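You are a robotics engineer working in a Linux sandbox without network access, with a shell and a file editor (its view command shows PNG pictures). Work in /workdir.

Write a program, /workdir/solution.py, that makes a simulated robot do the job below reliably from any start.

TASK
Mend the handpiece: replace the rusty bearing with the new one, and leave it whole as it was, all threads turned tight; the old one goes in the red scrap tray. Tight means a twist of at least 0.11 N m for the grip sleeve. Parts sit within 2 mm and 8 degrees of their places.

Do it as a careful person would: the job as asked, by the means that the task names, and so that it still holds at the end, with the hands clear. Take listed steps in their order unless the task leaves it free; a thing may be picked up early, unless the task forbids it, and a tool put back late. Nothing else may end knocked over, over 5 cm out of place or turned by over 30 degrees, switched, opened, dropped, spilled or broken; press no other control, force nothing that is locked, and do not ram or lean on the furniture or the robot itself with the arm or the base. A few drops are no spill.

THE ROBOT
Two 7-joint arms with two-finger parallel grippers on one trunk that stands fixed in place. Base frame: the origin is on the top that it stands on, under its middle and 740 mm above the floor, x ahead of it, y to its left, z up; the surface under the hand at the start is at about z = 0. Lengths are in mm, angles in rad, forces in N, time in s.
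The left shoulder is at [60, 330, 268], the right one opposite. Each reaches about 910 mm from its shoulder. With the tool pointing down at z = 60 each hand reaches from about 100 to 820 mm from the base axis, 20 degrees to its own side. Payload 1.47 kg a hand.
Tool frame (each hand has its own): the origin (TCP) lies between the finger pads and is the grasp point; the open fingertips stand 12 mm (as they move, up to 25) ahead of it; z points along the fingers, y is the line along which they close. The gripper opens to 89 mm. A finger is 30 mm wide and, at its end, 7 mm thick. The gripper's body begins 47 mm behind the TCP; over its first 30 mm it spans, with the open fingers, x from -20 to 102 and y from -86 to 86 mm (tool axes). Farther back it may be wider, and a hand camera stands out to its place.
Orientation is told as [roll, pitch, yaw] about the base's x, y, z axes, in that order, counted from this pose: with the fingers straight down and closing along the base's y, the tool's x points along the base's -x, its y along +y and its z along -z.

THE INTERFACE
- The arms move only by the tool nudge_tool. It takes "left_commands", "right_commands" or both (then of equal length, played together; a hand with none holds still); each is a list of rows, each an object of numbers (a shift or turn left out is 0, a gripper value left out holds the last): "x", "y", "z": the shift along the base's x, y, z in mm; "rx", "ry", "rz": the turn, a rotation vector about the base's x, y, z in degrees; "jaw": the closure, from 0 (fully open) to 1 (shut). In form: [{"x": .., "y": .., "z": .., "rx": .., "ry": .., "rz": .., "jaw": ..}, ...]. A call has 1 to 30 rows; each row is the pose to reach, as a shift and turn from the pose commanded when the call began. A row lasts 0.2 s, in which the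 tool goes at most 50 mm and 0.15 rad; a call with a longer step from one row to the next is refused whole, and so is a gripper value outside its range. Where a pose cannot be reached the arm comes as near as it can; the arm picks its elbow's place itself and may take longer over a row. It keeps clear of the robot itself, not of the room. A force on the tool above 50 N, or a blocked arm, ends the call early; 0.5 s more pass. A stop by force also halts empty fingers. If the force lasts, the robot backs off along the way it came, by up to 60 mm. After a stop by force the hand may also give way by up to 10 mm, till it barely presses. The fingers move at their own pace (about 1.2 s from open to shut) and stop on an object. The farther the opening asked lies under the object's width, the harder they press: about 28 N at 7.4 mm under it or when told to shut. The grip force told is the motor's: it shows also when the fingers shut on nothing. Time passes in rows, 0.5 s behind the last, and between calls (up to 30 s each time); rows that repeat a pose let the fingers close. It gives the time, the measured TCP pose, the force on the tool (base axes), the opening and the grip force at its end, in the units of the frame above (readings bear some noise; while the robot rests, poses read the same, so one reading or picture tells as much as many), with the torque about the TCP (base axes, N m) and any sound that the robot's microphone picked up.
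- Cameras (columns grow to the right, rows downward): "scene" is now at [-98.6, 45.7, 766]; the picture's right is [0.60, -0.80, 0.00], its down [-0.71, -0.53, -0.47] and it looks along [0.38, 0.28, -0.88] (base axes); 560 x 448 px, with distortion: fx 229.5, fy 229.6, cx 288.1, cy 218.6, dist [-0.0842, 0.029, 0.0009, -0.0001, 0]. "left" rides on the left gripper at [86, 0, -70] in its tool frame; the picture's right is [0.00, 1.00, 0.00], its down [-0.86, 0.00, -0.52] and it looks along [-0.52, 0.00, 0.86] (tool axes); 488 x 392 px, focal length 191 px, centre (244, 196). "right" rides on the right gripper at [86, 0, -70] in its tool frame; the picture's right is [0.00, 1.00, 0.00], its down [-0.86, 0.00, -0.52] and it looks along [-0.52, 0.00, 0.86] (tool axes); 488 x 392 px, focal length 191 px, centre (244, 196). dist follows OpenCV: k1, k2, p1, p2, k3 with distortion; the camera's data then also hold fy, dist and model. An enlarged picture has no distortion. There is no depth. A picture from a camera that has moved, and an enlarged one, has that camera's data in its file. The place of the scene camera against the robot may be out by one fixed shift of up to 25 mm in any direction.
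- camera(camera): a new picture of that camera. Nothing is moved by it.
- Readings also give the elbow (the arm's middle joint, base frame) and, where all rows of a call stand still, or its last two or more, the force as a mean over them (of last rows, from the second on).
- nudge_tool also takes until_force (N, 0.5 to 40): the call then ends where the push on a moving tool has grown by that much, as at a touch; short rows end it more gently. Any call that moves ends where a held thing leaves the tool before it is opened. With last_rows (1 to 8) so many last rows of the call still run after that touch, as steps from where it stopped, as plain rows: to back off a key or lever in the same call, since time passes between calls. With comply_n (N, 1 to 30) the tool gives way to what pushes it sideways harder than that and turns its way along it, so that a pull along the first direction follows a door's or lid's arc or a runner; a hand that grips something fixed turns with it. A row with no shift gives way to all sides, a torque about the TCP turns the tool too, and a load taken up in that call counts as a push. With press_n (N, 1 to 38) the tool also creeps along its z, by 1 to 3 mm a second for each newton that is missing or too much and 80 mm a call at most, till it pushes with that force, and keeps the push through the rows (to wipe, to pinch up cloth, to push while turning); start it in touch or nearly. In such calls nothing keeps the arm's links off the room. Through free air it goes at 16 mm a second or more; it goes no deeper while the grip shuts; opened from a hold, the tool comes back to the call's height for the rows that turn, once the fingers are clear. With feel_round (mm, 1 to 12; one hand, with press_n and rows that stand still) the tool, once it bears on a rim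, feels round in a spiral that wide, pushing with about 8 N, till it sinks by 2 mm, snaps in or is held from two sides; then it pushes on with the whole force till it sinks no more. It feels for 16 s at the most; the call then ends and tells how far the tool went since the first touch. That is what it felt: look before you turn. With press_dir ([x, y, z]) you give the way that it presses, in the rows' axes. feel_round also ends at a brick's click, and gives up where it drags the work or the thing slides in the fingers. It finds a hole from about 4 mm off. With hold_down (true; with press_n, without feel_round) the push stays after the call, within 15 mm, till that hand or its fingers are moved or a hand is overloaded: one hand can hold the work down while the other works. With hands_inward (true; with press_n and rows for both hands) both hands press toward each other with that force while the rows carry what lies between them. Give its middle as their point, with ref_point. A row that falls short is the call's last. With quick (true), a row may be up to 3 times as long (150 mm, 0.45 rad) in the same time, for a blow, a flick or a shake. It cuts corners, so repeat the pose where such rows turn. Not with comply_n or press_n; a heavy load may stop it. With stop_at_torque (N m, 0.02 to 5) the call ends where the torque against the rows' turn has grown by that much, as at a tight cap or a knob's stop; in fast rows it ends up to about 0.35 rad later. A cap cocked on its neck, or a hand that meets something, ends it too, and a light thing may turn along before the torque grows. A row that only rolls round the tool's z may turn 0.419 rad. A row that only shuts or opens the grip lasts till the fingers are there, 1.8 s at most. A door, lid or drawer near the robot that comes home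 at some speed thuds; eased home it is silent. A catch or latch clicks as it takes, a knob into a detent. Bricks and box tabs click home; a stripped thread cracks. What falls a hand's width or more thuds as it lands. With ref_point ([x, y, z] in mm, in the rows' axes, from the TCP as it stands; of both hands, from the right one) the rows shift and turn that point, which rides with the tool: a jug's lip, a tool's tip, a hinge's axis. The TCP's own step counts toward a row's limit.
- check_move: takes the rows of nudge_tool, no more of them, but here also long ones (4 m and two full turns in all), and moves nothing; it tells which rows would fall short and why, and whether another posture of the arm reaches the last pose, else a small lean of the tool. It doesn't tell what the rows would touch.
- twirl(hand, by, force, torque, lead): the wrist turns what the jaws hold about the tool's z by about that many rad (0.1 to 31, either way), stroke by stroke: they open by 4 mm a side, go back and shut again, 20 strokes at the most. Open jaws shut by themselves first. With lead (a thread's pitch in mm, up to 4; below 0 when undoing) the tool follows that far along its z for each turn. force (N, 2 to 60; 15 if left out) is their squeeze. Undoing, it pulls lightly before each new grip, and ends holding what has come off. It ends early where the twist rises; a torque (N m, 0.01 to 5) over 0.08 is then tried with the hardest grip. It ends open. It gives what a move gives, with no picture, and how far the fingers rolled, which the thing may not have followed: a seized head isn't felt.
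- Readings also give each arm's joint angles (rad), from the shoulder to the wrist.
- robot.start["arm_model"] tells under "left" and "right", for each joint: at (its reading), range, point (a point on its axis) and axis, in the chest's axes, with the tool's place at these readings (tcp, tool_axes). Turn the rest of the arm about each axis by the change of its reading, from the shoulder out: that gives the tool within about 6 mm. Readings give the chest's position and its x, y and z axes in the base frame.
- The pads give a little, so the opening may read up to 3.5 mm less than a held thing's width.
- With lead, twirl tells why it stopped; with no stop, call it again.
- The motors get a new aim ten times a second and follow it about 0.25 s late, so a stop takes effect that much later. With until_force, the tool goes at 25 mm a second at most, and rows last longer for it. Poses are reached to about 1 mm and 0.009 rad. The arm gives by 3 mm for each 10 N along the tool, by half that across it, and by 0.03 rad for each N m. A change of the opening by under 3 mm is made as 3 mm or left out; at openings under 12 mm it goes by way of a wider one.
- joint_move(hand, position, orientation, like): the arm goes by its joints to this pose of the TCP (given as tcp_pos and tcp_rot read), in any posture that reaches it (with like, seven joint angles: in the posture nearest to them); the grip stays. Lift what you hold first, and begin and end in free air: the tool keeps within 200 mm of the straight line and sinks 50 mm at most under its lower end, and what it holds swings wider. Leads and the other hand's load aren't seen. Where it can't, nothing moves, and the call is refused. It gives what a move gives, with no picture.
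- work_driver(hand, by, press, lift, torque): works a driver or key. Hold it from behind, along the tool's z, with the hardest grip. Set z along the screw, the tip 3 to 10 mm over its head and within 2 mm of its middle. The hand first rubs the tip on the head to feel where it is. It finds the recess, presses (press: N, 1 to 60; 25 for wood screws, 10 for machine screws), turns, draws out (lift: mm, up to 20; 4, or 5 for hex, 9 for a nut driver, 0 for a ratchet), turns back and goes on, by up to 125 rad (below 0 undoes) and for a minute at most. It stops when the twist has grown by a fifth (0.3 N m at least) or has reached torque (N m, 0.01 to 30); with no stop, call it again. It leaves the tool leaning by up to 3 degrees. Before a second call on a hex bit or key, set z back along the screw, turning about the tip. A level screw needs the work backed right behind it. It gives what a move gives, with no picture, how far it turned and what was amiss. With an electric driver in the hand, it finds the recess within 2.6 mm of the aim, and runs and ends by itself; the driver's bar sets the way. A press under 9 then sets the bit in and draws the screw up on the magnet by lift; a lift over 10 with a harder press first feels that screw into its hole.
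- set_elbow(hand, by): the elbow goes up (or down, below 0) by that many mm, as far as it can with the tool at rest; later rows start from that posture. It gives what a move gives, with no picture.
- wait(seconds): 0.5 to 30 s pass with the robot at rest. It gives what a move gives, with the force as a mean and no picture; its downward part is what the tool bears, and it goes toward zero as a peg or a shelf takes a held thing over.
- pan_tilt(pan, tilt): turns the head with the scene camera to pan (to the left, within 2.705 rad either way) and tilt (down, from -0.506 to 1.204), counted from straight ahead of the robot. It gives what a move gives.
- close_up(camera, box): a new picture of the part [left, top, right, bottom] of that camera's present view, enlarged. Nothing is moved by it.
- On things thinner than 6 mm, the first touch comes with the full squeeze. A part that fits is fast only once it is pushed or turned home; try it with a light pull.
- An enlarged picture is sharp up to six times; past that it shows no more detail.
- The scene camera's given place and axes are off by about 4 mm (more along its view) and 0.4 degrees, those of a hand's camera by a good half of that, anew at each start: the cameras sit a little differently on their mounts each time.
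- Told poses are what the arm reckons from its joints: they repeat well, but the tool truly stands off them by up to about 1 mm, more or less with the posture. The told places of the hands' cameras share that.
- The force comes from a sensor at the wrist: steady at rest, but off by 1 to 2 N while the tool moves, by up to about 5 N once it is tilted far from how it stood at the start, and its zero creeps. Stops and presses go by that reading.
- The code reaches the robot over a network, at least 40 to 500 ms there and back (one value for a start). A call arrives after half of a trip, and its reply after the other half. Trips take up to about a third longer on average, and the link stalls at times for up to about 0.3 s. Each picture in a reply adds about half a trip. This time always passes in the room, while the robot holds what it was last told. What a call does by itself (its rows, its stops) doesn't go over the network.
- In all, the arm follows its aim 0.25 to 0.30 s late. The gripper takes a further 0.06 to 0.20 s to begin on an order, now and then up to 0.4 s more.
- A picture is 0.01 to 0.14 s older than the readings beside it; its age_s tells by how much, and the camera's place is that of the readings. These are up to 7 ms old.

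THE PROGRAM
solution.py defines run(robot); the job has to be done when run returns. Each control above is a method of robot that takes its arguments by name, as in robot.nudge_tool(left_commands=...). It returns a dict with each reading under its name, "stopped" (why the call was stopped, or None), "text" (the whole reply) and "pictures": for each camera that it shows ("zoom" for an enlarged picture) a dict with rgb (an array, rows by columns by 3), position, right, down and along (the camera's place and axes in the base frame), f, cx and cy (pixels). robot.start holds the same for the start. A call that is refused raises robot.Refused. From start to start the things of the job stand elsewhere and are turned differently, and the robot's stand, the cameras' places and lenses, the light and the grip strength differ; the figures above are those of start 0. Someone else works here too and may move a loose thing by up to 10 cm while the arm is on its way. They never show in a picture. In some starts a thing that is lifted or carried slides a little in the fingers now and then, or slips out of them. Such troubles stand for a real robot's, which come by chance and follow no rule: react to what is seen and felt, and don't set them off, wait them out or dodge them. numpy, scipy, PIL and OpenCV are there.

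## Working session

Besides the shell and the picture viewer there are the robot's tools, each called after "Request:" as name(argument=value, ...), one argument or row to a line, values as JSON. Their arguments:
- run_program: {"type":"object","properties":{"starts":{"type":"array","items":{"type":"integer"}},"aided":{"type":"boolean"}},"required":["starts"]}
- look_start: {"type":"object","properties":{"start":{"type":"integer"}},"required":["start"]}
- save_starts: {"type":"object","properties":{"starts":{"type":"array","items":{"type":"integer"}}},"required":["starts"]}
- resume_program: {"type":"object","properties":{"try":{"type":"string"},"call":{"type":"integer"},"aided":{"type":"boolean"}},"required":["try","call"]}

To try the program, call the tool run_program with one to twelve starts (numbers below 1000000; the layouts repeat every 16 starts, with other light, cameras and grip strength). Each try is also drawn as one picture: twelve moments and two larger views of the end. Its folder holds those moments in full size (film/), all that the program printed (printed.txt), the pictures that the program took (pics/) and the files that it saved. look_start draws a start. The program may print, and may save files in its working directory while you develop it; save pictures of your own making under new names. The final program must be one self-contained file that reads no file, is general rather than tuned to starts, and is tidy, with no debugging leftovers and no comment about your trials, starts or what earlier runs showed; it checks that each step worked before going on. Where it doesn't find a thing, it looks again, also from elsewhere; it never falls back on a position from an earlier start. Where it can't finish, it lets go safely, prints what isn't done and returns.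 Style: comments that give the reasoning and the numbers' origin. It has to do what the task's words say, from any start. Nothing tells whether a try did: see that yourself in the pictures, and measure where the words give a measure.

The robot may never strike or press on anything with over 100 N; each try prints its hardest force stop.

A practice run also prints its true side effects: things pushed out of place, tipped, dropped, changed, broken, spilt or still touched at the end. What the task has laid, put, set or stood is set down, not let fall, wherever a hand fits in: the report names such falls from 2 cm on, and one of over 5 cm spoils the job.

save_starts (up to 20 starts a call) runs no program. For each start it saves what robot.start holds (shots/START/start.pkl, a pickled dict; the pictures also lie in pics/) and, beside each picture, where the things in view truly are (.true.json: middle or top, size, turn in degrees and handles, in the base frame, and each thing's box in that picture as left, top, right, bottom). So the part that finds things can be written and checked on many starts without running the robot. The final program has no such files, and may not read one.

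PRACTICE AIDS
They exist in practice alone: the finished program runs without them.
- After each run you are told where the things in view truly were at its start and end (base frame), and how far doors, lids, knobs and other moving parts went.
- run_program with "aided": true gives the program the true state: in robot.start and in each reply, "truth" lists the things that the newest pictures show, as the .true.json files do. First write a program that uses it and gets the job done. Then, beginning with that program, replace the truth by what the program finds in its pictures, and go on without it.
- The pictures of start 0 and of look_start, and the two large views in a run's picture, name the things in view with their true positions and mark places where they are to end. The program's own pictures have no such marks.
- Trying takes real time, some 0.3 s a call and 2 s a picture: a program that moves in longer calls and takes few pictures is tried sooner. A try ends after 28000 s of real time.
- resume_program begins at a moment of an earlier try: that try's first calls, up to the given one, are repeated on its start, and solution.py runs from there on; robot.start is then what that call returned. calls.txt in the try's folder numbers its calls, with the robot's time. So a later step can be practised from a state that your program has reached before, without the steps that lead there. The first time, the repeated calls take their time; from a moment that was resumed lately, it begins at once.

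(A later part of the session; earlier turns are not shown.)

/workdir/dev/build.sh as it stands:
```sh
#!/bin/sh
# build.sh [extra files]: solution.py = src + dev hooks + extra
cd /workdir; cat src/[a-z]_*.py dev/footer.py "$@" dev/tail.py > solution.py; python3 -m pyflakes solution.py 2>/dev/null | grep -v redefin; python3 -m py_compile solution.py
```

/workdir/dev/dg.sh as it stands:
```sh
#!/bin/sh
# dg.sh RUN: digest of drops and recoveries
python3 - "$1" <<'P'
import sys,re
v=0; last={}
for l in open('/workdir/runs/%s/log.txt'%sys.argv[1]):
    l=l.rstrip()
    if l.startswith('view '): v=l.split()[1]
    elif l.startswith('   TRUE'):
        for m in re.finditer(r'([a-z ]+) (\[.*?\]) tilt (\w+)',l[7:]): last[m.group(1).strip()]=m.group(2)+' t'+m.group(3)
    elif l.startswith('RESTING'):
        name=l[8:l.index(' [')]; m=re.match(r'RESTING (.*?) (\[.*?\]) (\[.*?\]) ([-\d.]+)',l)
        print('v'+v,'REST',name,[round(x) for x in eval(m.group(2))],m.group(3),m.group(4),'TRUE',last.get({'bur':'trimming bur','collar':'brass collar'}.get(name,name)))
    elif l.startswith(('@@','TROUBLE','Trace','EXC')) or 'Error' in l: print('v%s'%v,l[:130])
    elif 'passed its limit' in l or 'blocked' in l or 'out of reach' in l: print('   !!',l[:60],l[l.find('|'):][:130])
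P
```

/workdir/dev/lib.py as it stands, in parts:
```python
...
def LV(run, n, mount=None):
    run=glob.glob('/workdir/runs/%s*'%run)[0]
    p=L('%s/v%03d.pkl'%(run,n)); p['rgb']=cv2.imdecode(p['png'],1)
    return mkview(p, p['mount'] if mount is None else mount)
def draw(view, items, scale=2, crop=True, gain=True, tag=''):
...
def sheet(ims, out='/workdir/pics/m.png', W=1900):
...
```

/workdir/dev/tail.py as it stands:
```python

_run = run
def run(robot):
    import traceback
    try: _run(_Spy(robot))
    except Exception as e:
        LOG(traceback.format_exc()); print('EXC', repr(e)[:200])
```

```bash
cd /workdir; for s in 0 2 4 6 7 9 11 13; do echo == $s; dev/dg.sh 042_start$s | cut -c1-190| head -24; done
```

```text
== 0
v0 @@ will drop ['dust cap', 'grip sleeve', 'collar', 'rusty bearing', 'new bearing']
v21 @@@@ dropping dust cap [361.62, 234.05, 129.5]
v21 TROUBLE the part has left the fingers
v34 REST dust cap [209, 239, 16] [1.0, 0.06, 0.05] 0.26 TRUE [375, 531, -734] t90
v45 REST dust cap [209, 257, 17] [0.52, 0.85, -0.01] 0.19 TRUE [375, 531, -734] t90
v48 REST dust cap [202, 217, 16] [0.73, -0.68, -0.0] 0.3 TRUE [375, 531, -734] t90
v53 REST dust cap [330, 394, 6] [0.18, -0.98, 0.01] 0.21 TRUE [375, 531, -734] t90
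v60 REST dust cap [479, 387, 5] [0.0, 1.0, -0.07] 0.23 TRUE [375, 531, -734] t90
v63 REST dust cap [219, 391, 6] [-0.27, 0.96, 0.0] 0.21 TRUE [375, 531, -734] t90
v74 REST dust cap [197, 128, 10] [-0.66, 0.75, -0.01] 0.28 TRUE [375, 531, -734] t90
v85 REST dust cap [248, 127, 5] [0.99, -0.07, -0.1] 0.32 TRUE [375, 531, -734] t90
v88 REST dust cap [266, 107, 10] [0.33, 0.92, -0.2] 0.35 TRUE [375, 531, -734] t90
v99 REST dust cap [224, 121, 11] [0.29, 0.95, -0.1] 0.21 TRUE [375, 531, -734] t90
v102 REST dust cap [451, -42, 8] [-0.95, 0.29, -0.09] 0.35 TRUE [375, 531, -734] t90
v102 TROUBLE the dust cap was not found
v114 REST dust cap [300, 388, 6] [0.18, -0.98, 0.01] 0.14 TRUE [375, 531, -734] t90
v117 REST dust cap [209, 237, 17] [0.99, 0.09, 0.06] 0.27 TRUE [375, 531, -734] t90
v128 REST dust cap [203, 221, 17] [0.97, 0.15, -0.2] 0.45 TRUE [375, 531, -734] t90
v131 REST dust cap [204, 127, 9] [0.31, 0.94, -0.14] 0.33 TRUE [375, 531, -734] t90
v136 REST dust cap [336, 383, 7] [-0.0, 1.0, -0.08] 0.29 TRUE [375, 531, -734] t90
v141 REST dust cap [359, 388, 6] [0.1, -0.99, -0.09] 0.17 TRUE [375, 531, -734] t90
v152 REST dust cap [274, 404, 6] [0.36, -0.93, 0.0] 0.23 TRUE [375, 531, -734] t90
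v155 REST dust cap [201, 216, 16] [0.69, -0.73, 0.04] 0.21 TRUE [375, 531, -734] t90
v166 REST dust cap [266, -34, 6] [0.94, 0.35, 0.0] 0.19 TRUE [375, 531, -734] t90
== 2
v0 @@ will drop ['dust cap', 'grip sleeve', 'collar', 'rusty bearing', 'new bearing']
v20 @@@@ dropping dust cap [202.22, 31.76, 175.4]
v20 TROUBLE the part has left the fingers
v27 REST dust cap [72, 36, 5] [-0.0, 0.0, -1.0] 0.58 TRUE [72, 36, 5] t180
v27 TROUBLE there is no room for the hand at [80. 37. 60.]
   !!   l t217 c118 [113.6, -126.7, 237.8] b-105 tilt [-6.0, 4.0]  )
v37 TROUBLE the hand was stopped on its way to [ 236. -177.  238.]
   !!   l t240 c132 [112.0, -126.4, 238.2] b-104 tilt [2.0, -4.0]  )
v47 TROUBLE the hand was stopped on its way to [ 237. -177.  238.]
   !!   l t262 c146 [112.8, -127.4, 237.7] b-105 tilt [-1.0, 5.0]  )
v57 TROUBLE the hand was stopped on its way to [ 237. -177.  238.]
   !!   l t285 c160 [113.4, -127.7, 238.2] b-106 tilt [-3.0, -4.0] )
v67 TROUBLE the hand was stopped on its way to [ 235. -177.  238.]
   !!   l t289 c163 [113.2, -127.2, 237.9] b-106 tilt [-3.0, -4.0] )
== 4
v0 @@ will drop ['dust cap', 'collar', 'rusty bearing', 'new bearing']
v21 @@@@ dropping dust cap [214.57, 422.18, 175.5]
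v21 TROUBLE the part has left the fingers
v31 REST dust cap [301, 488, 16] [0.04, 0.04, -1.0] 0.56 TRUE [339, 341, 6] t90
v37 REST dust cap [225, 536, 4] [0.04, 0.02, 1.0] 0.38 TRUE [339, 341, 6] t90
v44 REST dust cap [361, 498, 5] [0.03, -0.04, -1.0] 0.08 TRUE [339, 341, 6] t90
v50 REST dust cap [265, 504, 6] [1.0, -0.09, -0.0] 0.03 TRUE [339, 341, 6] t90
v57 REST dust cap [323, 698, 5] [0.0, -0.99, -0.14] 0.17 TRUE [339, 341, 6] t90
v60 REST dust cap [153, 557, 6] [-0.88, 0.48, -0.0] 0.16 TRUE [339, 341, 6] t90
v67 REST dust cap [122, 405, 7] [-0.75, 0.66, -0.0] 0.03 TRUE [339, 341, 6] t90
v70 REST dust cap [57, 562, 11] [1.0, 0.07, 0.0] 0.23 TRUE [339, 341, 6] t90
v76 REST dust cap [339, 341, 6] [0.82, 0.57, -0.02] 0.57 TRUE [339, 341, 6] t90
v89 REST dust cap [381, 431, 7] [0.28, -0.96, -0.01] 0.04 TRUE [300, 301, 11] t144
v92 REST dust cap [409, 210, 7] [-0.02, 0.99, 0.12] 0.25 TRUE [300, 301, 11] t144
v97 REST dust cap [301, 296, 4] [-0.01, 0.03, -1.0] 0.55 TRUE [300, 301, 11] t144
v98 TROUBLE the part has left the fingers
v105 REST dust cap [294, 347, 5] [-0.02, 0.03, -1.0] 0.53 TRUE [294, 347, 5] t180
v117 REST dust cap [402, 210, 7] [0.0, 0.99, 0.13] 0.33 TRUE [301, 308, 7] t127
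v120 REST dust cap [301, 308, 6] [0.99, 0.15, -0.01] 0.25 TRUE [301, 308, 7] t127
v133 REST dust cap [227, 537, 5] [0.06, 0.04, -1.0] 0.33 TRUE [301, 308, 7] t127
v144 REST dust cap [89, 419, 6] [-0.97, -0.23, -0.0] 0.02 TRUE [301, 308, 7] t127
v147 REST dust cap [145, 306, 6] [0.14, 0.99, 0.0] 0.03 TRUE [301, 308, 7] t127
v157 REST dust cap [93, 393, 7] [-0.3, -0.95, 0.04] 0.07 TRUE [301, 308, 7] t127
v160 REST dust cap [221, 215, 7] [0.73, 0.68, -0.0] 0.22 TRUE [301, 308, 7] t127
== 6
v0 @@ will drop ['bur', 'dust cap', 'grip sleeve', 'collar', 'new bearing']
v16 @@@@ dropping bur [352.52, 239.47, 44.59]
v16 TROUBLE the part has left the fingers
v27 @@@@ dropping dust cap [294.42, 161.97, 175.61]
v27 TROUBLE the part has left the fingers
v40 REST dust cap [274, 108, 7] [-0.95, 0.3, -0.06] 0.42 TRUE [274, 109, 6] t90
v43 REST dust cap [258, 231, 4] [0.02, -0.98, -0.21] 0.22 TRUE [274, 109, 6] t90
v54 REST dust cap [311, 246, 16] [-0.01, -0.01, -1.0] 0.63 TRUE [274, 109, 6] t90
v55 TROUBLE the part has left the fingers
v62 REST dust cap [406, 118, 5] [-0.09, 0.02, -1.0] 0.49 TRUE [274, 109, 6] t90
v73 REST dust cap [254, 93, 11] [0.66, -0.75, -0.06] 0.26 TRUE [274, 109, 6] t90
v76 REST dust cap [474, -42, 7] [0.98, -0.02, -0.2] 0.39 TRUE [274, 109, 6] t90
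v87 REST dust cap [274, 109, 6] [-0.95, 0.33, 0.01] 0.37 TRUE [274, 109, 6] t90
v90 REST dust cap [387, 390, 7] [-0.04, 1.0, -0.05] 0.17 TRUE [274, 109, 6] t90
v101 REST dust cap [211, 50, 10] [0.64, -0.77, 0.0] 0.23 TRUE [274, 109, 6] t90
v104 REST dust cap [256, 90, 10] [-0.67, 0.74, -0.02] 0.31 TRUE [274, 109, 6] t90
v115 REST dust cap [263, -79, 6] [0.26, 0.97, 0.04] 0.2 TRUE [274, 109, 6] t90
v118 REST dust cap [263, -34, 6] [0.18, -0.98, -0.04] 0.21 TRUE [274, 109, 6] t90
v129 REST dust cap [384, -85, 7] [0.22, 0.98, 0.02] 0.12 TRUE [274, 109, 6] t90
v132 REST dust cap [246, -36, 6] [-0.28, 0.96, -0.03] 0.26 TRUE [274, 109, 6] t90
v132 TROUBLE the dust cap was not found
v139 REST dust cap [406, 118, 5] [-0.09, 0.03, -1.0] 0.5 TRUE [274, 109, 6] t90
v139 TROUBLE the fingers closed to 0.0 mm on the dust cap
v146 REST dust cap [466, 161, 4] [-0.06, -0.04, -1.0] 0.66 TRUE [274, 109, 6] t90
== 7
v0 @@ will drop ['dust cap', 'grip sleeve', 'collar', 'rusty bearing', 'new bearing']
v21 @@@@ dropping dust cap [321.68, 271.75, 29.9]
v21 TROUBLE the part has left the fingers
v28 REST dust cap [351, 289, 4] [-0.02, 0.03, -1.0] 0.62 TRUE [322, 271, 35] t0
v34 REST dust cap [389, 261, 4] [0.01, 0.03, -1.0] 0.61 TRUE [389, 261, 5] t180
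v46 REST dust cap [319, 390, 6] [0.17, -0.98, 0.01] 0.15 TRUE [387, 268, 7] t127
v49 REST dust cap [320, 390, 6] [0.17, -0.99, 0.0] 0.14 TRUE [387, 268, 7] t127
v60 REST dust cap [386, 268, 6] [-0.94, -0.34, -0.02] 0.3 TRUE [387, 268, 7] t127
v63 REST dust cap [221, 396, 6] [0.27, -0.96, -0.0] 0.21 TRUE [387, 268, 7] t127
v71 REST dust cap [290, 396, 6] [0.18, -0.98, 0.02] 0.22 TRUE [387, 268, 7] t127
v74 REST dust cap [243, 401, 7] [0.39, -0.92, 0.0] 0.23 TRUE [387, 268, 7] t127
v93 REST dust cap [234, 122, 7] [-0.15, -0.99, -0.08] 0.19 TRUE [387, 268, 7] t127
v96 REST dust cap [388, 267, 6] [-0.96, -0.27, -0.01] 0.28 TRUE [387, 268, 7] t127
v107 REST dust cap [274, 41, 6] [-0.49, 0.87, -0.02] 0.18 TRUE [387, 268, 7] t127
v110 REST dust cap [411, 119, 16] [0.79, -0.62, 0.03] 0.24 TRUE [387, 268, 7] t127
v110 TROUBLE the dust cap was not found
v123 REST dust cap [321, 389, 7] [-0.17, 0.99, -0.0] 0.22 TRUE [387, 268, 7] t127
v134 REST dust cap [337, 392, 6] [0.17, -0.99, 0.01] 0.17 TRUE [387, 268, 7] t127
v137 REST dust cap [231, 395, 7] [0.23, -0.97, -0.0] 0.16 TRUE [387, 268, 7] t127
v146 REST dust cap [296, 399, 6] [-0.19, 0.98, 0.01] 0.23 TRUE [387, 268, 7] t127
v149 REST dust cap [225, 390, 6] [-0.21, 0.98, 0.0] 0.18 TRUE [387, 268, 7] t127
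v160 REST dust cap [387, 266, 6] [0.92, 0.39, -0.0] 0.3 TRUE [387, 268, 7] t127
v171 REST dust cap [238, 123, 7] [0.05, -1.0, -0.06] 0.21 TRUE [387, 268, 7] t127
v174 REST dust cap [248, 125, 5] [1.0, 0.02, -0.09] 0.39 TRUE [387, 268, 7] t127
== 9
v0 @@ will drop ['bur', 'new bearing']
v17 @@@@ dropping bur [89.34, 181.81, 29.81]
v17 TROUBLE the part has left the fingers
v47 @@@@ dropping new bearing [51.7, 200.68, 71.1]
v47 TROUBLE the part has left the fingers
v58 REST new bearing [5, 278, 3] [0.04, 0.05, 1.0] 0.76 TRUE [5, 278, 3] t0
   !!   l t598 c321 [-4.5, 269.1, 237.7] b-125 tilt [190.0, 280.0] )
v58 TROUBLE the hand was stopped on its way to [  5. 278. 238.]
   !!   l t600 c324 [-4.1, 269.4, 237.5] b-125 tilt [192.0, 278.0] )
v59 TROUBLE the hand was stopped on its way to [  5. 278. 238.]
   !!   l t603 c327 [-4.3, 269.3, 237.6] b-125 tilt [192.0, 278.0] )
v60 TROUBLE the hand was stopped on its way to [  5. 278. 238.]
   !!   l t606 c330 [-4.3, 269.3, 237.6] b-125 tilt [192.0, 278.0] )
v61 TROUBLE the hand was stopped on its way to [  5. 278. 238.]
   !!   l t608 c333 [-4.3, 269.3, 237.6] b-125 tilt [192.0, 278.0] )
v62 TROUBLE the hand was stopped on its way to [  5. 278. 238.]
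   !!   l t611 c336 [-4.0, 269.4, 238.8] b-125 tilt [192.0, 278.0] )
== 11
v0 @@ will drop ['dust cap', 'grip sleeve', 'collar', 'new bearing']
v25 @@@@ dropping grip sleeve [264.8, 171.8, 176.2]
v25 TROUBLE the part has left the fingers
v36 @@@@ dropping collar [302.02, 92.57, 175.5]
v36 TROUBLE the part has left the fingers
v45 REST collar [278, -23, 3] [0.01, -0.01, 1.0] 0.78 TRUE [278, -23, 4] t0
v55 @@@@ dropping new bearing [300.92, 199.56, 181.6]
v55 TROUBLE the part has left the fingers
v64 REST new bearing [341, 52, 2] [0.01, -0.01, 1.0] 0.77 TRUE [341, 52, 3] t0
v73 TROUBLE the hand met something on its way down to [278. -23.  48.]
v76 TROUBLE the hand met something on its way down to [278. -23.  48.]
v79 TROUBLE the hand met something on its way down to [278. -23.  48.]
v82 TROUBLE the hand met something on its way down to [278. -23.  48.]
v85 TROUBLE the hand met something on its way down to [278. -23.  48.]
v88 TROUBLE the hand met something on its way down to [278. -23.  48.]
== 13
v0 @@ will drop ['dust cap', 'grip sleeve', 'rusty bearing', 'new bearing']
v12 TROUBLE the part has left the fingers
v22 REST bur [323, 276, 3] [0.4, -0.92, 0.01] 0.5799999833106995 TRUE [324, 276, 8] t103
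v25 TROUBLE the bur is not seen on the handpiece
v40 REST bur [270, 290, 1] [0.57, -0.82, 0.06] 0.6499999761581421 TRUE [270, 291, 2] t88
v40 TROUBLE there is no room for the hand at [280. 275.  60.]
v61 REST bur [332, 157, 7] [-0.73, 0.68, 0.03] -0.28999999165534973 TRUE [270, 291, 2] t88
v64 REST bur [355, 152, 3] [-0.69, -0.73, -0.01] -0.07000000029802322 TRUE [270, 291, 2] t88
v75 REST bur [274, 282, 2] [-0.29, 0.96, 0.01] 0.41999998688697815 TRUE [270, 291, 2] t88
v98 REST bur [383, 235, 3] [0.74, -0.67, 0.02] -0.019999999552965164 TRUE [270, 291, 2] t88
v114 TROUBLE the bur was not found
v123 REST bur [270, 290, 1] [0.57, -0.82, 0.06] 0.6000000238418579 TRUE [270, 291, 2] t88
v123 TROUBLE there is no room for the hand at [280. 276.  60.]
v144 REST bur [354, 152, 2] [-0.69, -0.73, -0.0] -0.07000000029802322 TRUE [270, 291, 2] t88
v152 REST bur [270, 290, 2] [0.57, -0.82, 0.06] 0.6800000071525574 TRUE [270, 291, 2] t88
v152 TROUBLE there is no room for the hand at [280. 276.  60.]
```

```bash
cd /workdir; grep -n -B14 -A6 "TROUBLE the part has left" runs/042_start13/log.txt | cut -c1-230 | head -40; echo; grep -n -B10 -A3 "TROUBLE the bur is not seen" runs/042_start13/log.txt | cut -c1-230; for s in 0 2 4 6 7 9 11 13; do grep -m3 "^held bur" runs/042_start$s/log.txt; done
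```

```text
61-  l t60 c39 [265.1, 222.0, 196.5] b-28 tilt [-1.0, -2.0] F [-0.1, 0.6, 0.2] q137 [0.6, -0.1, 0.1] w 19.1 
62-  l t62 c40 [265.1, 222.0, 196.5] b-27 tilt [-1.0, -2.0] F [-0.4, 0.1, 0.2] q137 [0.6, -0.1, 0.1] w 5.1 
63-   TRUE trimming bur [265, 222, 171] tilt 0
64-  l t63 c41 [265.0, 222.1, 198.6] b-27 tilt [1.0, -3.0] F [-0.2, 0.2, 0.3] q137 [0.6, -0.1, 0.1] w 5.1 
65-ease 0.0 196.5:0.0(1) 198.6:0.1(0)
66-   TRUE trimming bur [265, 222, 189] tilt 0
67-  l t66 c42 [265.4, 222.0, 216.9] b-27 tilt [-1.0, -2.0] F [-0.2, 0.7, -0.1] q137 [0.6, -0.1, 0.1] w 5.1 
68-   TRUE trimming bur [265, 221, 187] tilt 2
69-  l t66 c43 [265.5, 222.1, 229.4] b-27 tilt [-2.0, 3.0] F [0.0, 0.2, 0.0] q137 [0.6, -0.1, 0.1] w 5.5 
70-stance [325.12, 335.37, 70.0] 0.0 -0.0 30.0
71-   TRUE trimming bur [264, 222, 195] tilt 2
72-  l t67 c44 [265.0, 222.2, 237.4] b-27 tilt [-1.0, 4.0] F [0.0, 0.1, -0.2] q137 [0.6, -0.1, 0.1] w 5.5 
73-   TRUE trimming bur [325, 275, 10] tilt 93
74-  l t69 c45 [325.4, 335.6, 238.0] b1 tilt [-3.0, -3.0] F [-0.1, 0.0, 0.3] q137 [0.3, -0.3, 0.2] w 0.0 heard: thud | stopped in row 5 (left hand): the held thing left the tool; the commanded pose is now the measured one
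75:TROUBLE the part has left the fingers
76-   TRUE trimming bur [324, 276, 8] tilt 103
77-  l t70 c46 [325.5, 335.6, 238.0] b1 tilt [-2.0, -2.0] F [-0.3, 0.0, 0.2] q137 [0.3, -0.3, 0.2] w 0.0 
78-view 13
79-==== step remove bur 4
80-view 14
81-stance [325.12, 335.37, 64.0] 0.0 0.0 30.0

163-stance [329.34, 330.97, 70.0] 0.0 0.0 29.39
164-stance [264.94, 222.16, 120.0] 0.0 -0.0 30.0
165-  l t169 c105 [265.6, 222.1, 238.0] b-28 tilt [1.0, 2.0] F [0.0, 0.7, 0.2] q137 [0.5, 0.0, -0.0] w 18.7 
166-  l t170 c106 [265.6, 222.1, 237.9] b-28 tilt [1.0, 2.0] F [0.0, 0.8, 0.1] q137 [0.5, 0.0, -0.0] w 18.7 
167-  l t171 c107 [265.0, 222.5, 221.3] b-28 tilt [1.0, -4.0] F [0.2, 0.6, 0.2] q137 [0.5, 0.0, -0.0] w 18.7 
168-view 24
169-axis [0.0, 0.29, 0.0] 0.59
170-stance [264.82, 222.2, 120.0] 0.0 -0.0 30.0
171-view 25
172-height bur [-0.3, -0.57, 150.7] 0.01
173:TROUBLE the bur is not seen on the handpiece
174-view 26
175-  l t173 c111 [265.3, 222.0, 238.6] b-28 tilt [4.0, -7.0] F [0.1, 0.5, 0.2] q137 [0.5, 0.0, -0.0] w 18.7 
176-==== step remove bur 3
held bur [-0.31, 1.06, 53.68] 0.62 was [-0.31, 0.0, 53.8]
held bur [-0.31, 0.56, 53.69] 0.78 was [-0.31, 1.06, 53.68]
held bur [-0.4, 0.12, 54.38] 0.84 was [-0.4, -0.0, 54.4]
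held bur [-0.4, 0.09, 54.77] 0.61 was [-0.4, 0.12, 54.38]
held bur [-0.58, 0.71, 54.1] 0.79 was [-0.58, 0.0, 54.2]
held bur [-0.58, 1.04, 54.09] 0.71 was [-0.58, 0.71, 54.1]
held bur [-0.51, -0.17, 54.01] 0.68 was [-0.51, -0.0, 54.0]
held bur [0.2, -0.17, 53.68] 0.77 was [0.2, -0.0, 53.4]
held bur [0.2, -0.21, 53.67] 0.75 was [0.2, -0.17, 53.68]
held bur [2.94, 0.18, 54.08] 0.77 was [2.94, -0.0, 54.03]
held bur [2.95, 0.38, 54.12] 0.74 was [2.94, 0.18, 54.08]
held bur [-0.14, -1.03, 54.73] 0.59 was [-0.14, 0.0, 54.0]
held bur [-0.14, 0.26, 54.55] 0.44 was [-0.14, -1.03, 54.73]
held bur [-46.35, -1.06, 24.03] 0.71 was [-44.18, 0.0, 23.99]
```

```bash
cd /workdir; cat dev/ov.py dev/lib.py dev/from.sh dev/dg.sh; ./py dev/ov.py 042_start6 0.9 38 39 40 85 86 87
```

```text
"""ov.py run scale view...: overlays of the last (or best) fit made on each view"""
from lib import *
import sys
run=sys.argv[1]; sc=float(sys.argv[2]); d=glob.glob('/workdir/runs/%s*'%run)[0]; F=L(d+'/fits.pkl'); ims=[]
for a in sys.argv[3:]:
    n=int(a.rstrip('f')); v=LV(run,n); fs=[f for f in F if f[0]==[n]]
    items=[]
    if fs:
        f=fs[-1] if len(fs)<3 else max(fs,key=lambda f:f[4])
        items=[([(globals()[s],o) for s,o in f[1] if s],Pose(f[2],f[3]))]
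    ims.append(draw(v,items,sc,crop=not a.endswith('f'),tag='%s %d %.2f'%(run,n,f[4] if fs else 0)))
sheet(ims)
import glob, pickle, time
exec("".join(open(_f).read() for _f in sorted(glob.glob("/workdir/src/[a-y]_*.py"))))
def L(f): return pickle.load(open(f,'rb'))
from types import SimpleNamespace as NS
_N=np.array([[0,1,0],[-0.856,0,-0.517],[-0.517,0,0.856]]).T; _u,_,_vt=np.linalg.svd(_N); NOM=(np.array([86,0,-70.]),_u@_vt)
def mkview(p, mount):
    l=p.get('lens',NOM)
    return View(p, NS(tcp=p['pose'][0],tool=p['pose'][1],opening=p['w'],lens=l[0],lens_axes=l[1],mount=mount))
def oldview(f, mount=np.zeros(6)): return mkview(L(f), mount)
def LV(run, n, mount=None):
    run=glob.glob('/workdir/runs/%s*'%run)[0]
    p=L('%s/v%03d.pkl'%(run,n)); p['rgb']=cv2.imdecode(p['png'],1)
    return mkview(p, p['mount'] if mount is None else mount)
def draw(view, items, scale=2, crop=True, gain=True, tag=''):
    im=np.clip(255*(view.rgb/max(np.percentile(view.rgb,99),1))**0.6,0,255).astype(np.uint8)[...,::-1]
    im=cv2.resize(im,None,fx=scale,fy=scale,interpolation=cv2.INTER_CUBIC); allp=[]
    for pieces,pose in items:
        e=pose.edges(pieces,view)
        if not len(e[0]): continue
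        px,n=pose.outline(e,view); allp.append(px)
        for q in px: cv2.circle(im,tuple(((q+0.5)*scale*16-8).astype(int)),14,(0,255,0),-1,cv2.LINE_AA,4)
    if crop and allp:
        a=np.vstack(allp); lo=np.maximum((a.min(0)-15)*scale,0).astype(int); hi=((a.max(0)+15)*scale).astype(int)
        im=im[lo[1]:hi[1],lo[0]:hi[0]].copy()
    cv2.putText(im,tag,(2,12),0,0.45,(0,255,255))
    return im
def sheet(ims, out='/workdir/pics/m.png', W=1900):
    rows=[[]]
    for i in ims:
        if sum(j.shape[1]+4 for j in rows[-1])+i.shape[1]>W and rows[-1]: rows.append([])
        rows[-1].append(i)
    R=[]
    for r in rows:
        H=max(i.shape[0] for i in r); x=np.hstack([np.pad(i,((0,H-i.shape[0]+4),(0,4),(0,0))) for i in r]); R.append(x)
    W=max(r.shape[1] for r in R)
    cv2.imwrite(out,np.vstack([np.pad(r,((0,0),(0,W-r.shape[1]),(0,0))) for r in R]))
def one(shape,z=0): return [(shape,np.array([0,0,z],float))]
def LOG(*a): pass
#!/bin/sh
# from.sh RUN NN [extra]: build solution.py to resume at state NN of RUN; prints the call number
cd /workdir; r=$1; n=$2; shift 2; echo "_FROM='/workdir/runs/$r/state_$n.pkl'" > /tmp/from.py; dev/build.sh /tmp/from.py "$@"; grep "#### state ${n#0} " runs/$r/log.txt
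#!/bin/sh
# dg.sh RUN: digest of drops and recoveries
python3 - "$1" <<'P'
import sys,re
v=0; last={}
for l in open('/workdir/runs/%s/log.txt'%sys.argv[1]):
    l=l.rstrip()
    if l.startswith('view '): v=l.split()[1]
    elif l.startswith('   TRUE'):
        for m in re.finditer(r'([a-z ]+) (\[.*?\]) tilt (\w+)',l[7:]): last[m.group(1).strip()]=m.group(2)+' t'+m.group(3)
    elif l.startswith('RESTING'):
        name=l[8:l.index(' [')]; m=re.match(r'RESTING (.*?) (\[.*?\]) (\[.*?\]) ([-\d.]+)',l)
        print('v'+v,'REST',name,[round(x) for x in eval(m.group(2))],m.group(3),m.group(4),'TRUE',last.get({'bur':'trimming bur','collar':'brass collar'}.get(name,name)))
    elif l.startswith(('@@','TROUBLE','Trace','EXC')) or 'Error' in l: print('v%s'%v,l[:130])
    elif 'passed its limit' in l or 'blocked' in l or 'out of reach' in l: print('   !!',l[:60],l[l.find('|'):][:130])
P
```

View /workdir/pics/m.png

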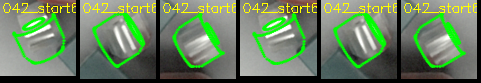

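```bash
cd /workdir; ./py - <<'X'
from lib import *
ims=[]
for run,ns in (('042_start6',(38,39,40)),('042_start7',(58,59,60)),('042_start4',(74,75,76))):
    for n in ns:
        v=LV(run,n); im=draw(v,[],1.3,crop=False,tag='%s %d'%(run,n)); ims.append(im)
sheet(ims,W=1950)
X
```

```text
(no output)
```

View /workdir/pics/m.png

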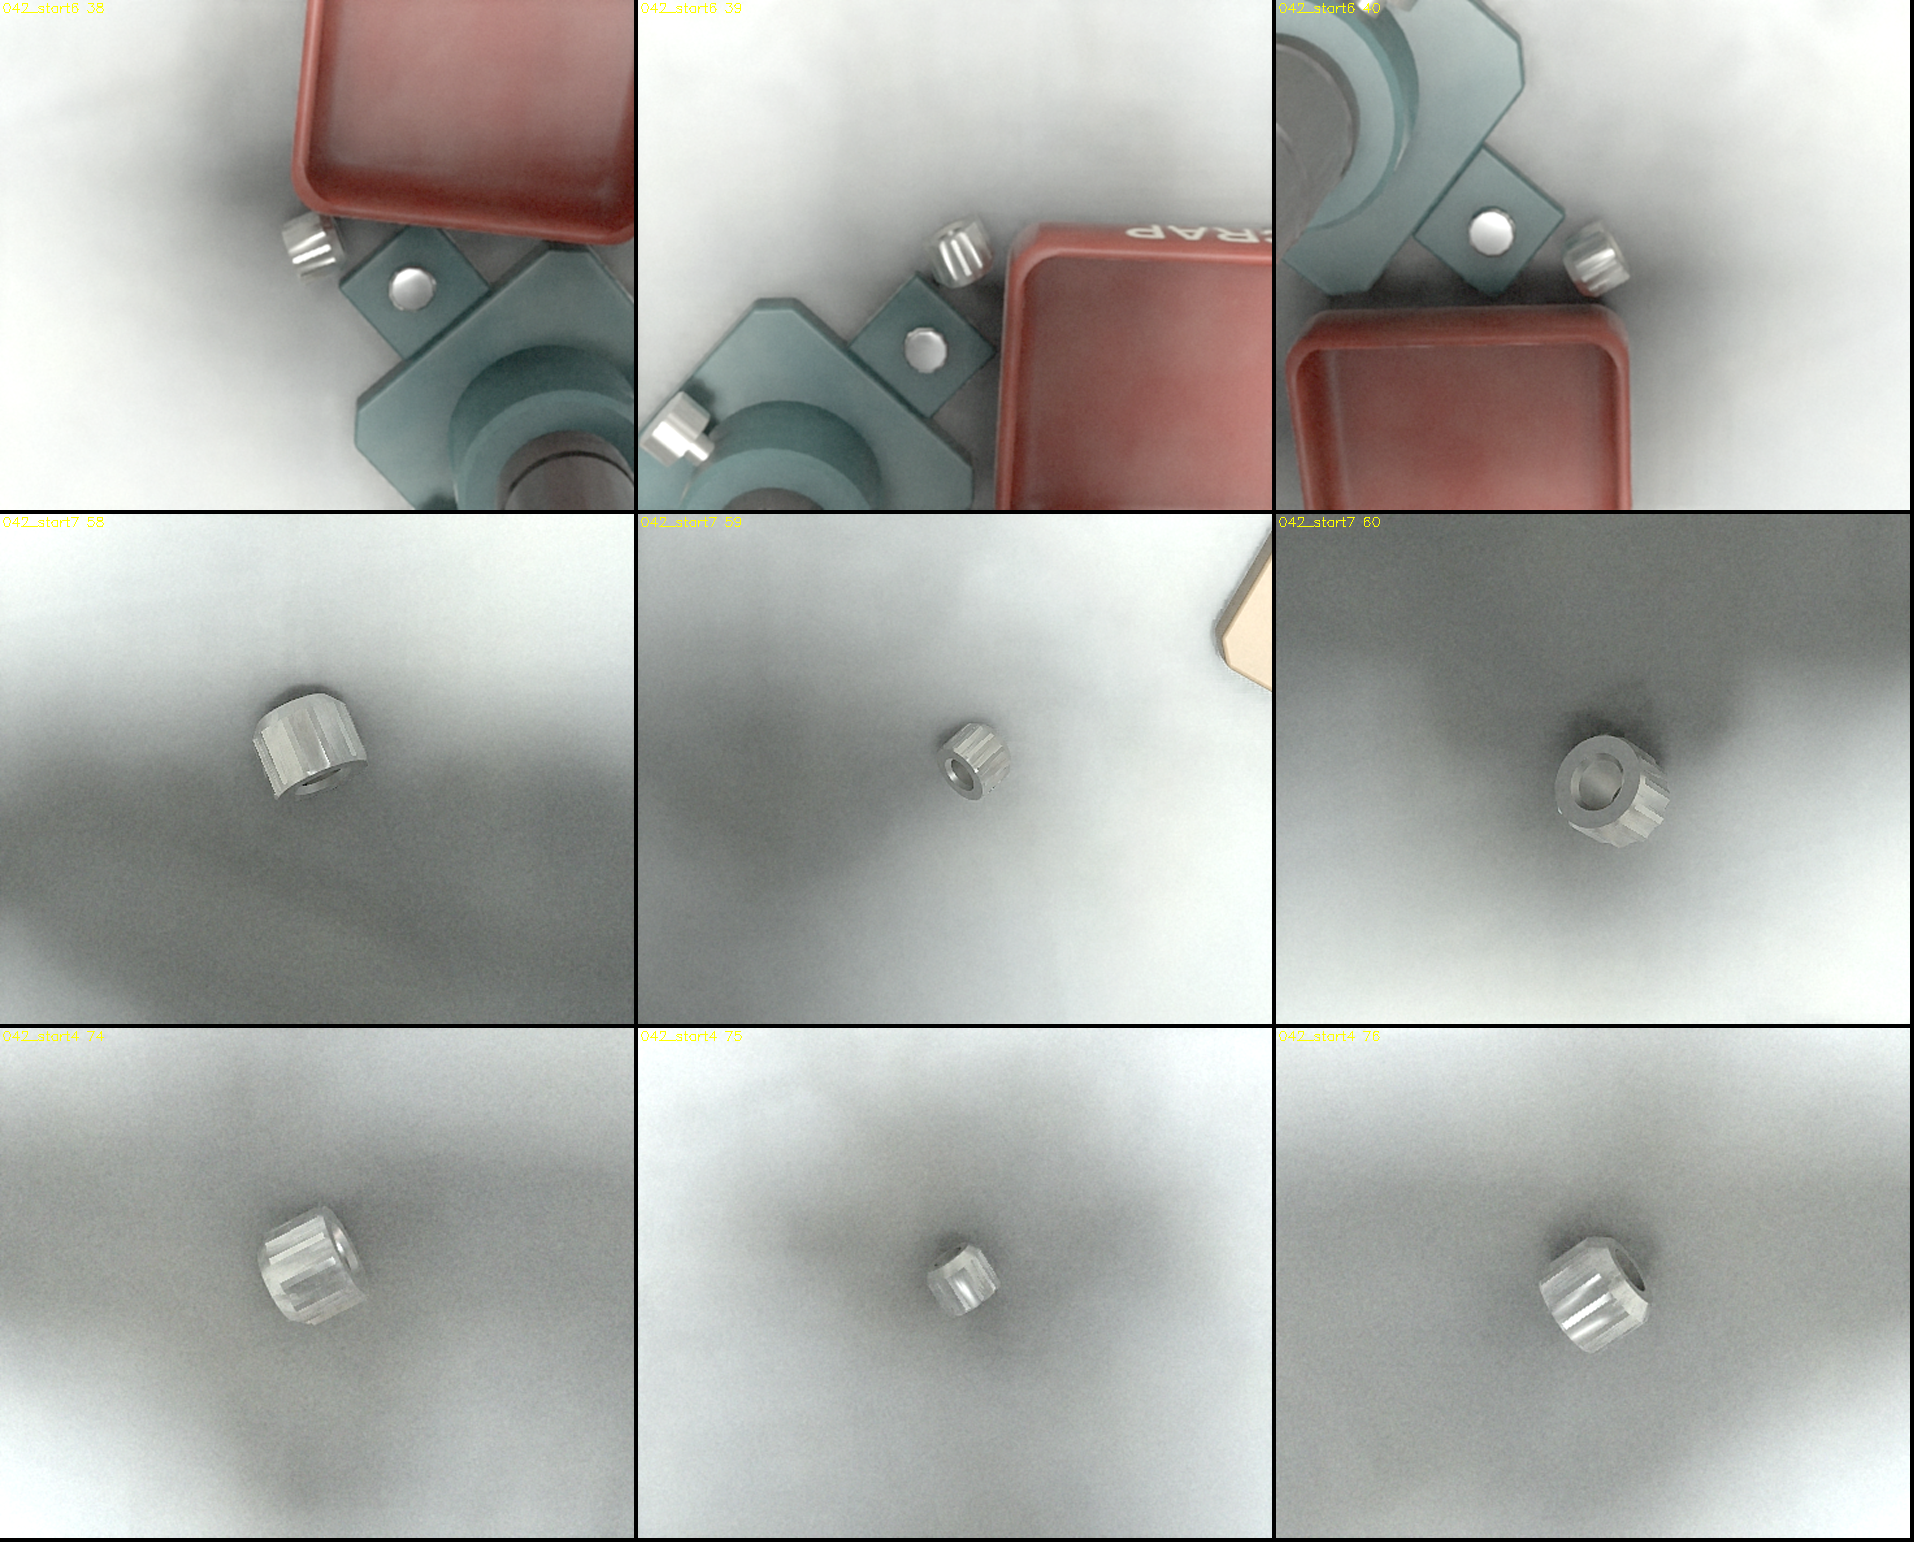

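```bash
cd /workdir; awk '/^RESTING bur/{c++} c==1' runs/042_start13/log.txt | head -62 | cut -c1-200
```

```text
RESTING bur [322.91, 275.85, 2.91] [0.4, -0.92, 0.01] 0.5799999833106995 [0.5199999809265137, 0.25, 0.47999998927116394, -0.12999999523162842, -0.14000000059604645, 0.5799999833106995, 0.5400000214576
  l t107 c73 [324.1, 275.7, 238.0] b74 tilt [1.0, 3.0] F [-0.3, 0.1, 0.4] q137 [0.1, 0.1, 1.4] w 18.7 
  l t112 c74 [330.5, 259.3, 237.3] b-66 tilt [3.0, -3.0] F [0.3, 0.6, -0.1] q137 [0.7, -0.4, -0.7] w 18.7 
  l t113 c75 [330.5, 259.3, 237.4] b-67 tilt [3.0, -3.0] F [0.2, 0.3, -0.2] q137 [0.7, -0.4, -0.7] w 14.0 
  l t114 c76 [330.5, 259.3, 237.3] b-67 tilt [3.0, -3.0] F [0.3, 0.5, 0.0] q137 [0.7, -0.4, -0.7] w 14.0 
  l t120 c77 [329.8, 259.7, 94.6] b-67 tilt [3.0, -3.0] F [-0.5, 0.3, 0.2] q137 [0.7, -0.5, -0.7] w 14.0 
  l t122 c78 [330.5, 259.4, 59.9] b-67 tilt [3.0, -3.0] F [0.0, 0.5, 0.4] q137 [0.7, -0.5, -0.7] w 14.0 
  l t125 c79 [330.3, 259.5, 28.7] b-67 tilt [-2.0, 5.0] F [-0.1, 0.7, 0.1] q137 [0.7, -0.6, -0.7] w 14.0 
  l t128 c80 [330.6, 259.0, 25.3] b-67 tilt [-2.0, 5.0] F [0.1, 0.3, 0.2] q137 [0.8, -0.6, -0.7] w 14.0 
tips 0.3
  l t128 c81 [330.5, 259.2, 26.4] b-67 tilt [-2.0, 5.0] F [0.0, 0.8, 0.0] q137 [0.8, -0.6, -0.7] w 14.0 
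  l t130 c82 [330.5, 259.2, 26.4] b-67 tilt [-2.0, 5.0] F [0.2, 0.8, 0.1] q137 [0.8, -0.6, -0.7] w 5.5 
   TRUE trimming bur [324, 277, 33] tilt 103
  l t132 c83 [330.1, 259.3, 51.8] b-67 tilt [-2.0, 5.0] F [-0.1, 0.4, -0.2] q137 [0.7, -0.5, -0.7] w 5.5 
stance [264.94, 222.16, 120.0] -1.38 -1.55 29.62
   TRUE trimming bur [323, 277, 202] tilt 103
  l t134 c84 [329.7, 259.8, 220.5] b-67 tilt [-1.0, 3.0] F [0.2, 0.7, -0.2] q137 [0.7, -0.4, -0.7] w 5.5 
   TRUE trimming bur [271, 239, 202] tilt 103
  l t136 c85 [265.0, 221.7, 220.9] b-107 tilt [1.0, -2.0] F [-0.6, 0.1, 0.4] q137 [0.9, -0.3, -1.1] w 5.5 
   TRUE trimming bur [261, 204, 201] tilt 14
  l t139 c86 [265.4, 221.6, 219.9] b-108 tilt [-289.0, -957.0] F [-0.1, 0.5, 0.1] q137 [1.0, -1.7, -1.8] w 5.5 
   TRUE trimming bur [260, 205, 202] tilt 14
  l t140 c87 [264.6, 222.4, 221.3] b-86 tilt [-290.0, -957.0] F [0.3, 0.4, 0.2] q137 [1.0, -1.7, -1.8] w 5.5 
  l t141 c88 [264.6, 222.4, 221.3] b-86 tilt [-291.0, -957.0] F [0.3, 0.4, 0.1] q137 [1.0, -1.7, -1.8] w 5.5 
  l t142 c89 [264.6, 222.4, 221.3] b-86 tilt [-291.0, -957.0] F [0.2, 0.3, 0.1] q137 [1.0, -1.7, -1.8] w 5.5 
view 23
held bur [-46.35, -1.06, 24.03] 0.71 was [-44.18, 0.0, 23.99]
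   TRUE trimming bur [266, 227, 204] tilt 14
  l t144 c91 [271.1, 245.2, 222.2] b-132 tilt [-289.0, -957.0] F [0.0, 0.5, -0.2] q137 [1.0, -1.7, -1.8] w 5.5 
  l t145 c92 [270.9, 244.9, 222.2] b-132 tilt [-289.0, -957.0] F [0.1, 0.5, -0.2] q137 [1.0, -1.7, -1.8] w 5.5 
  l t146 c93 [270.9, 244.9, 222.2] b-108 tilt [-290.0, -957.0] F [-0.2, 0.5, 0.2] q137 [1.0, -1.7, -1.8] w 5.5 
  l t147 c94 [270.9, 244.9, 222.2] b-108 tilt [-290.0, -957.0] F [-0.2, 0.5, 0.3] q137 [1.0, -1.7, -1.8] w 5.5 
   TRUE trimming bur [266, 227, 194] tilt 14
  l t148 c95 [270.8, 244.7, 213.0] b-108 tilt [-290.0, -957.0] F [0.0, 0.3, 0.1] q137 [1.0, -1.7, -1.9] w 5.5 
   TRUE trimming bur [266, 227, 184] tilt 14
  l t152 c96 [270.5, 244.4, 202.9] b-108 tilt [-290.0, -957.0] F [-0.2, 0.1, 0.6] q137 [1.0, -1.7, -1.9] w 5.5 
entry bur [-0.0, -0.0, 0.0] None
   TRUE trimming bur [266, 227, 176] tilt 14
  l t154 c97 [270.9, 244.7, 194.6] b-108 tilt [-289.0, -957.0] F [0.1, 0.7, 0.3] q137 [1.0, -1.8, -1.9] w 5.5 
   TRUE trimming bur [266, 227, 170] tilt 14
  l t157 c98 [271.0, 244.9, 188.6] b-108 tilt [-290.0, -957.0] F [0.1, 0.8, -0.2] q137 [1.0, -1.8, -1.9] w 5.5 
   TRUE trimming bur [266, 227, 168] tilt 14
  l t158 c99 [270.8, 245.0, 187.3] b-108 tilt [-289.0, -957.0] F [0.0, 0.7, -0.1] q137 [1.0, -1.8, -1.9] w 5.5 
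   TRUE trimming bur [266, 227, 167] tilt 14
  l t159 c100 [270.8, 244.8, 186.2] b-108 tilt [-290.0, -957.0] F [0.3, 0.2, 0.1] q137 [1.0, -1.8, -1.9] w 5.5 
   TRUE trimming bur [266, 227, 166] tilt 14
  l t160 c101 [270.9, 245.1, 185.1] b-108 tilt [-290.0, -957.0] F [0.4, 1.4, 0.4] q137 [1.0, -1.8, -1.9] w 5.5 
ease 0.0 188.6:-0.3(1) 187.3:-0.2(0) 186.2:0.0(0) 185.1:0.3(1)
down bur 138.26
   TRUE trimming bur [270, 291, 2] tilt 88
  l t162 c102 [270.9, 245.1, 185.0] b-86 tilt [-290.0, -957.0] F [0.0, 0.8, 0.2] q137 [1.0, -1.8, -1.9] w 18.7 heard: thud
  l t163 c103 [270.2, 245.0, 238.2] b-106 tilt [-291.0, -956.0] F [0.0, 0.6, -0.2] q137 [1.0, -1.6, -1.8] w 18.7 
  l t166 c104 [271.1, 244.9, 238.5] b-107 tilt [2.0, -5.0] F [0.2, 0.4, 0.2] q137 [0.8, -0.3, -1.2] w 18.7 
stance [329.34, 330.97, 70.0] 0.0 0.0 29.39
stance [264.94, 222.16, 120.0] 0.0 -0.0 30.0
  l t169 c105 [265.6, 222.1, 238.0] b-28 tilt [1.0, 2.0] F [0.0, 0.7, 0.2] q137 [0.5, 0.0, -0.0] w 18.7 
  l t170 c106 [265.6, 222.1, 237.9] b-28 tilt [1.0, 2.0] F [0.0, 0.8, 0.1] q137 [0.5, 0.0, -0.0] w 18.7 
  l t171 c107 [265.0, 222.5, 221.3] b-28 tilt [1.0, -4.0] F [0.2, 0.6, 0.2] q137 [0.5, 0.0, -0.0] w 18.7 
view 24
axis [0.0, 0.29, 0.0] 0.59
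stance [264.82, 222.2, 120.0] 0.0 -0.0 30.0
view 25
```

```bash
cd /workdir; dev/build.sh
```

```text
(no output)
```

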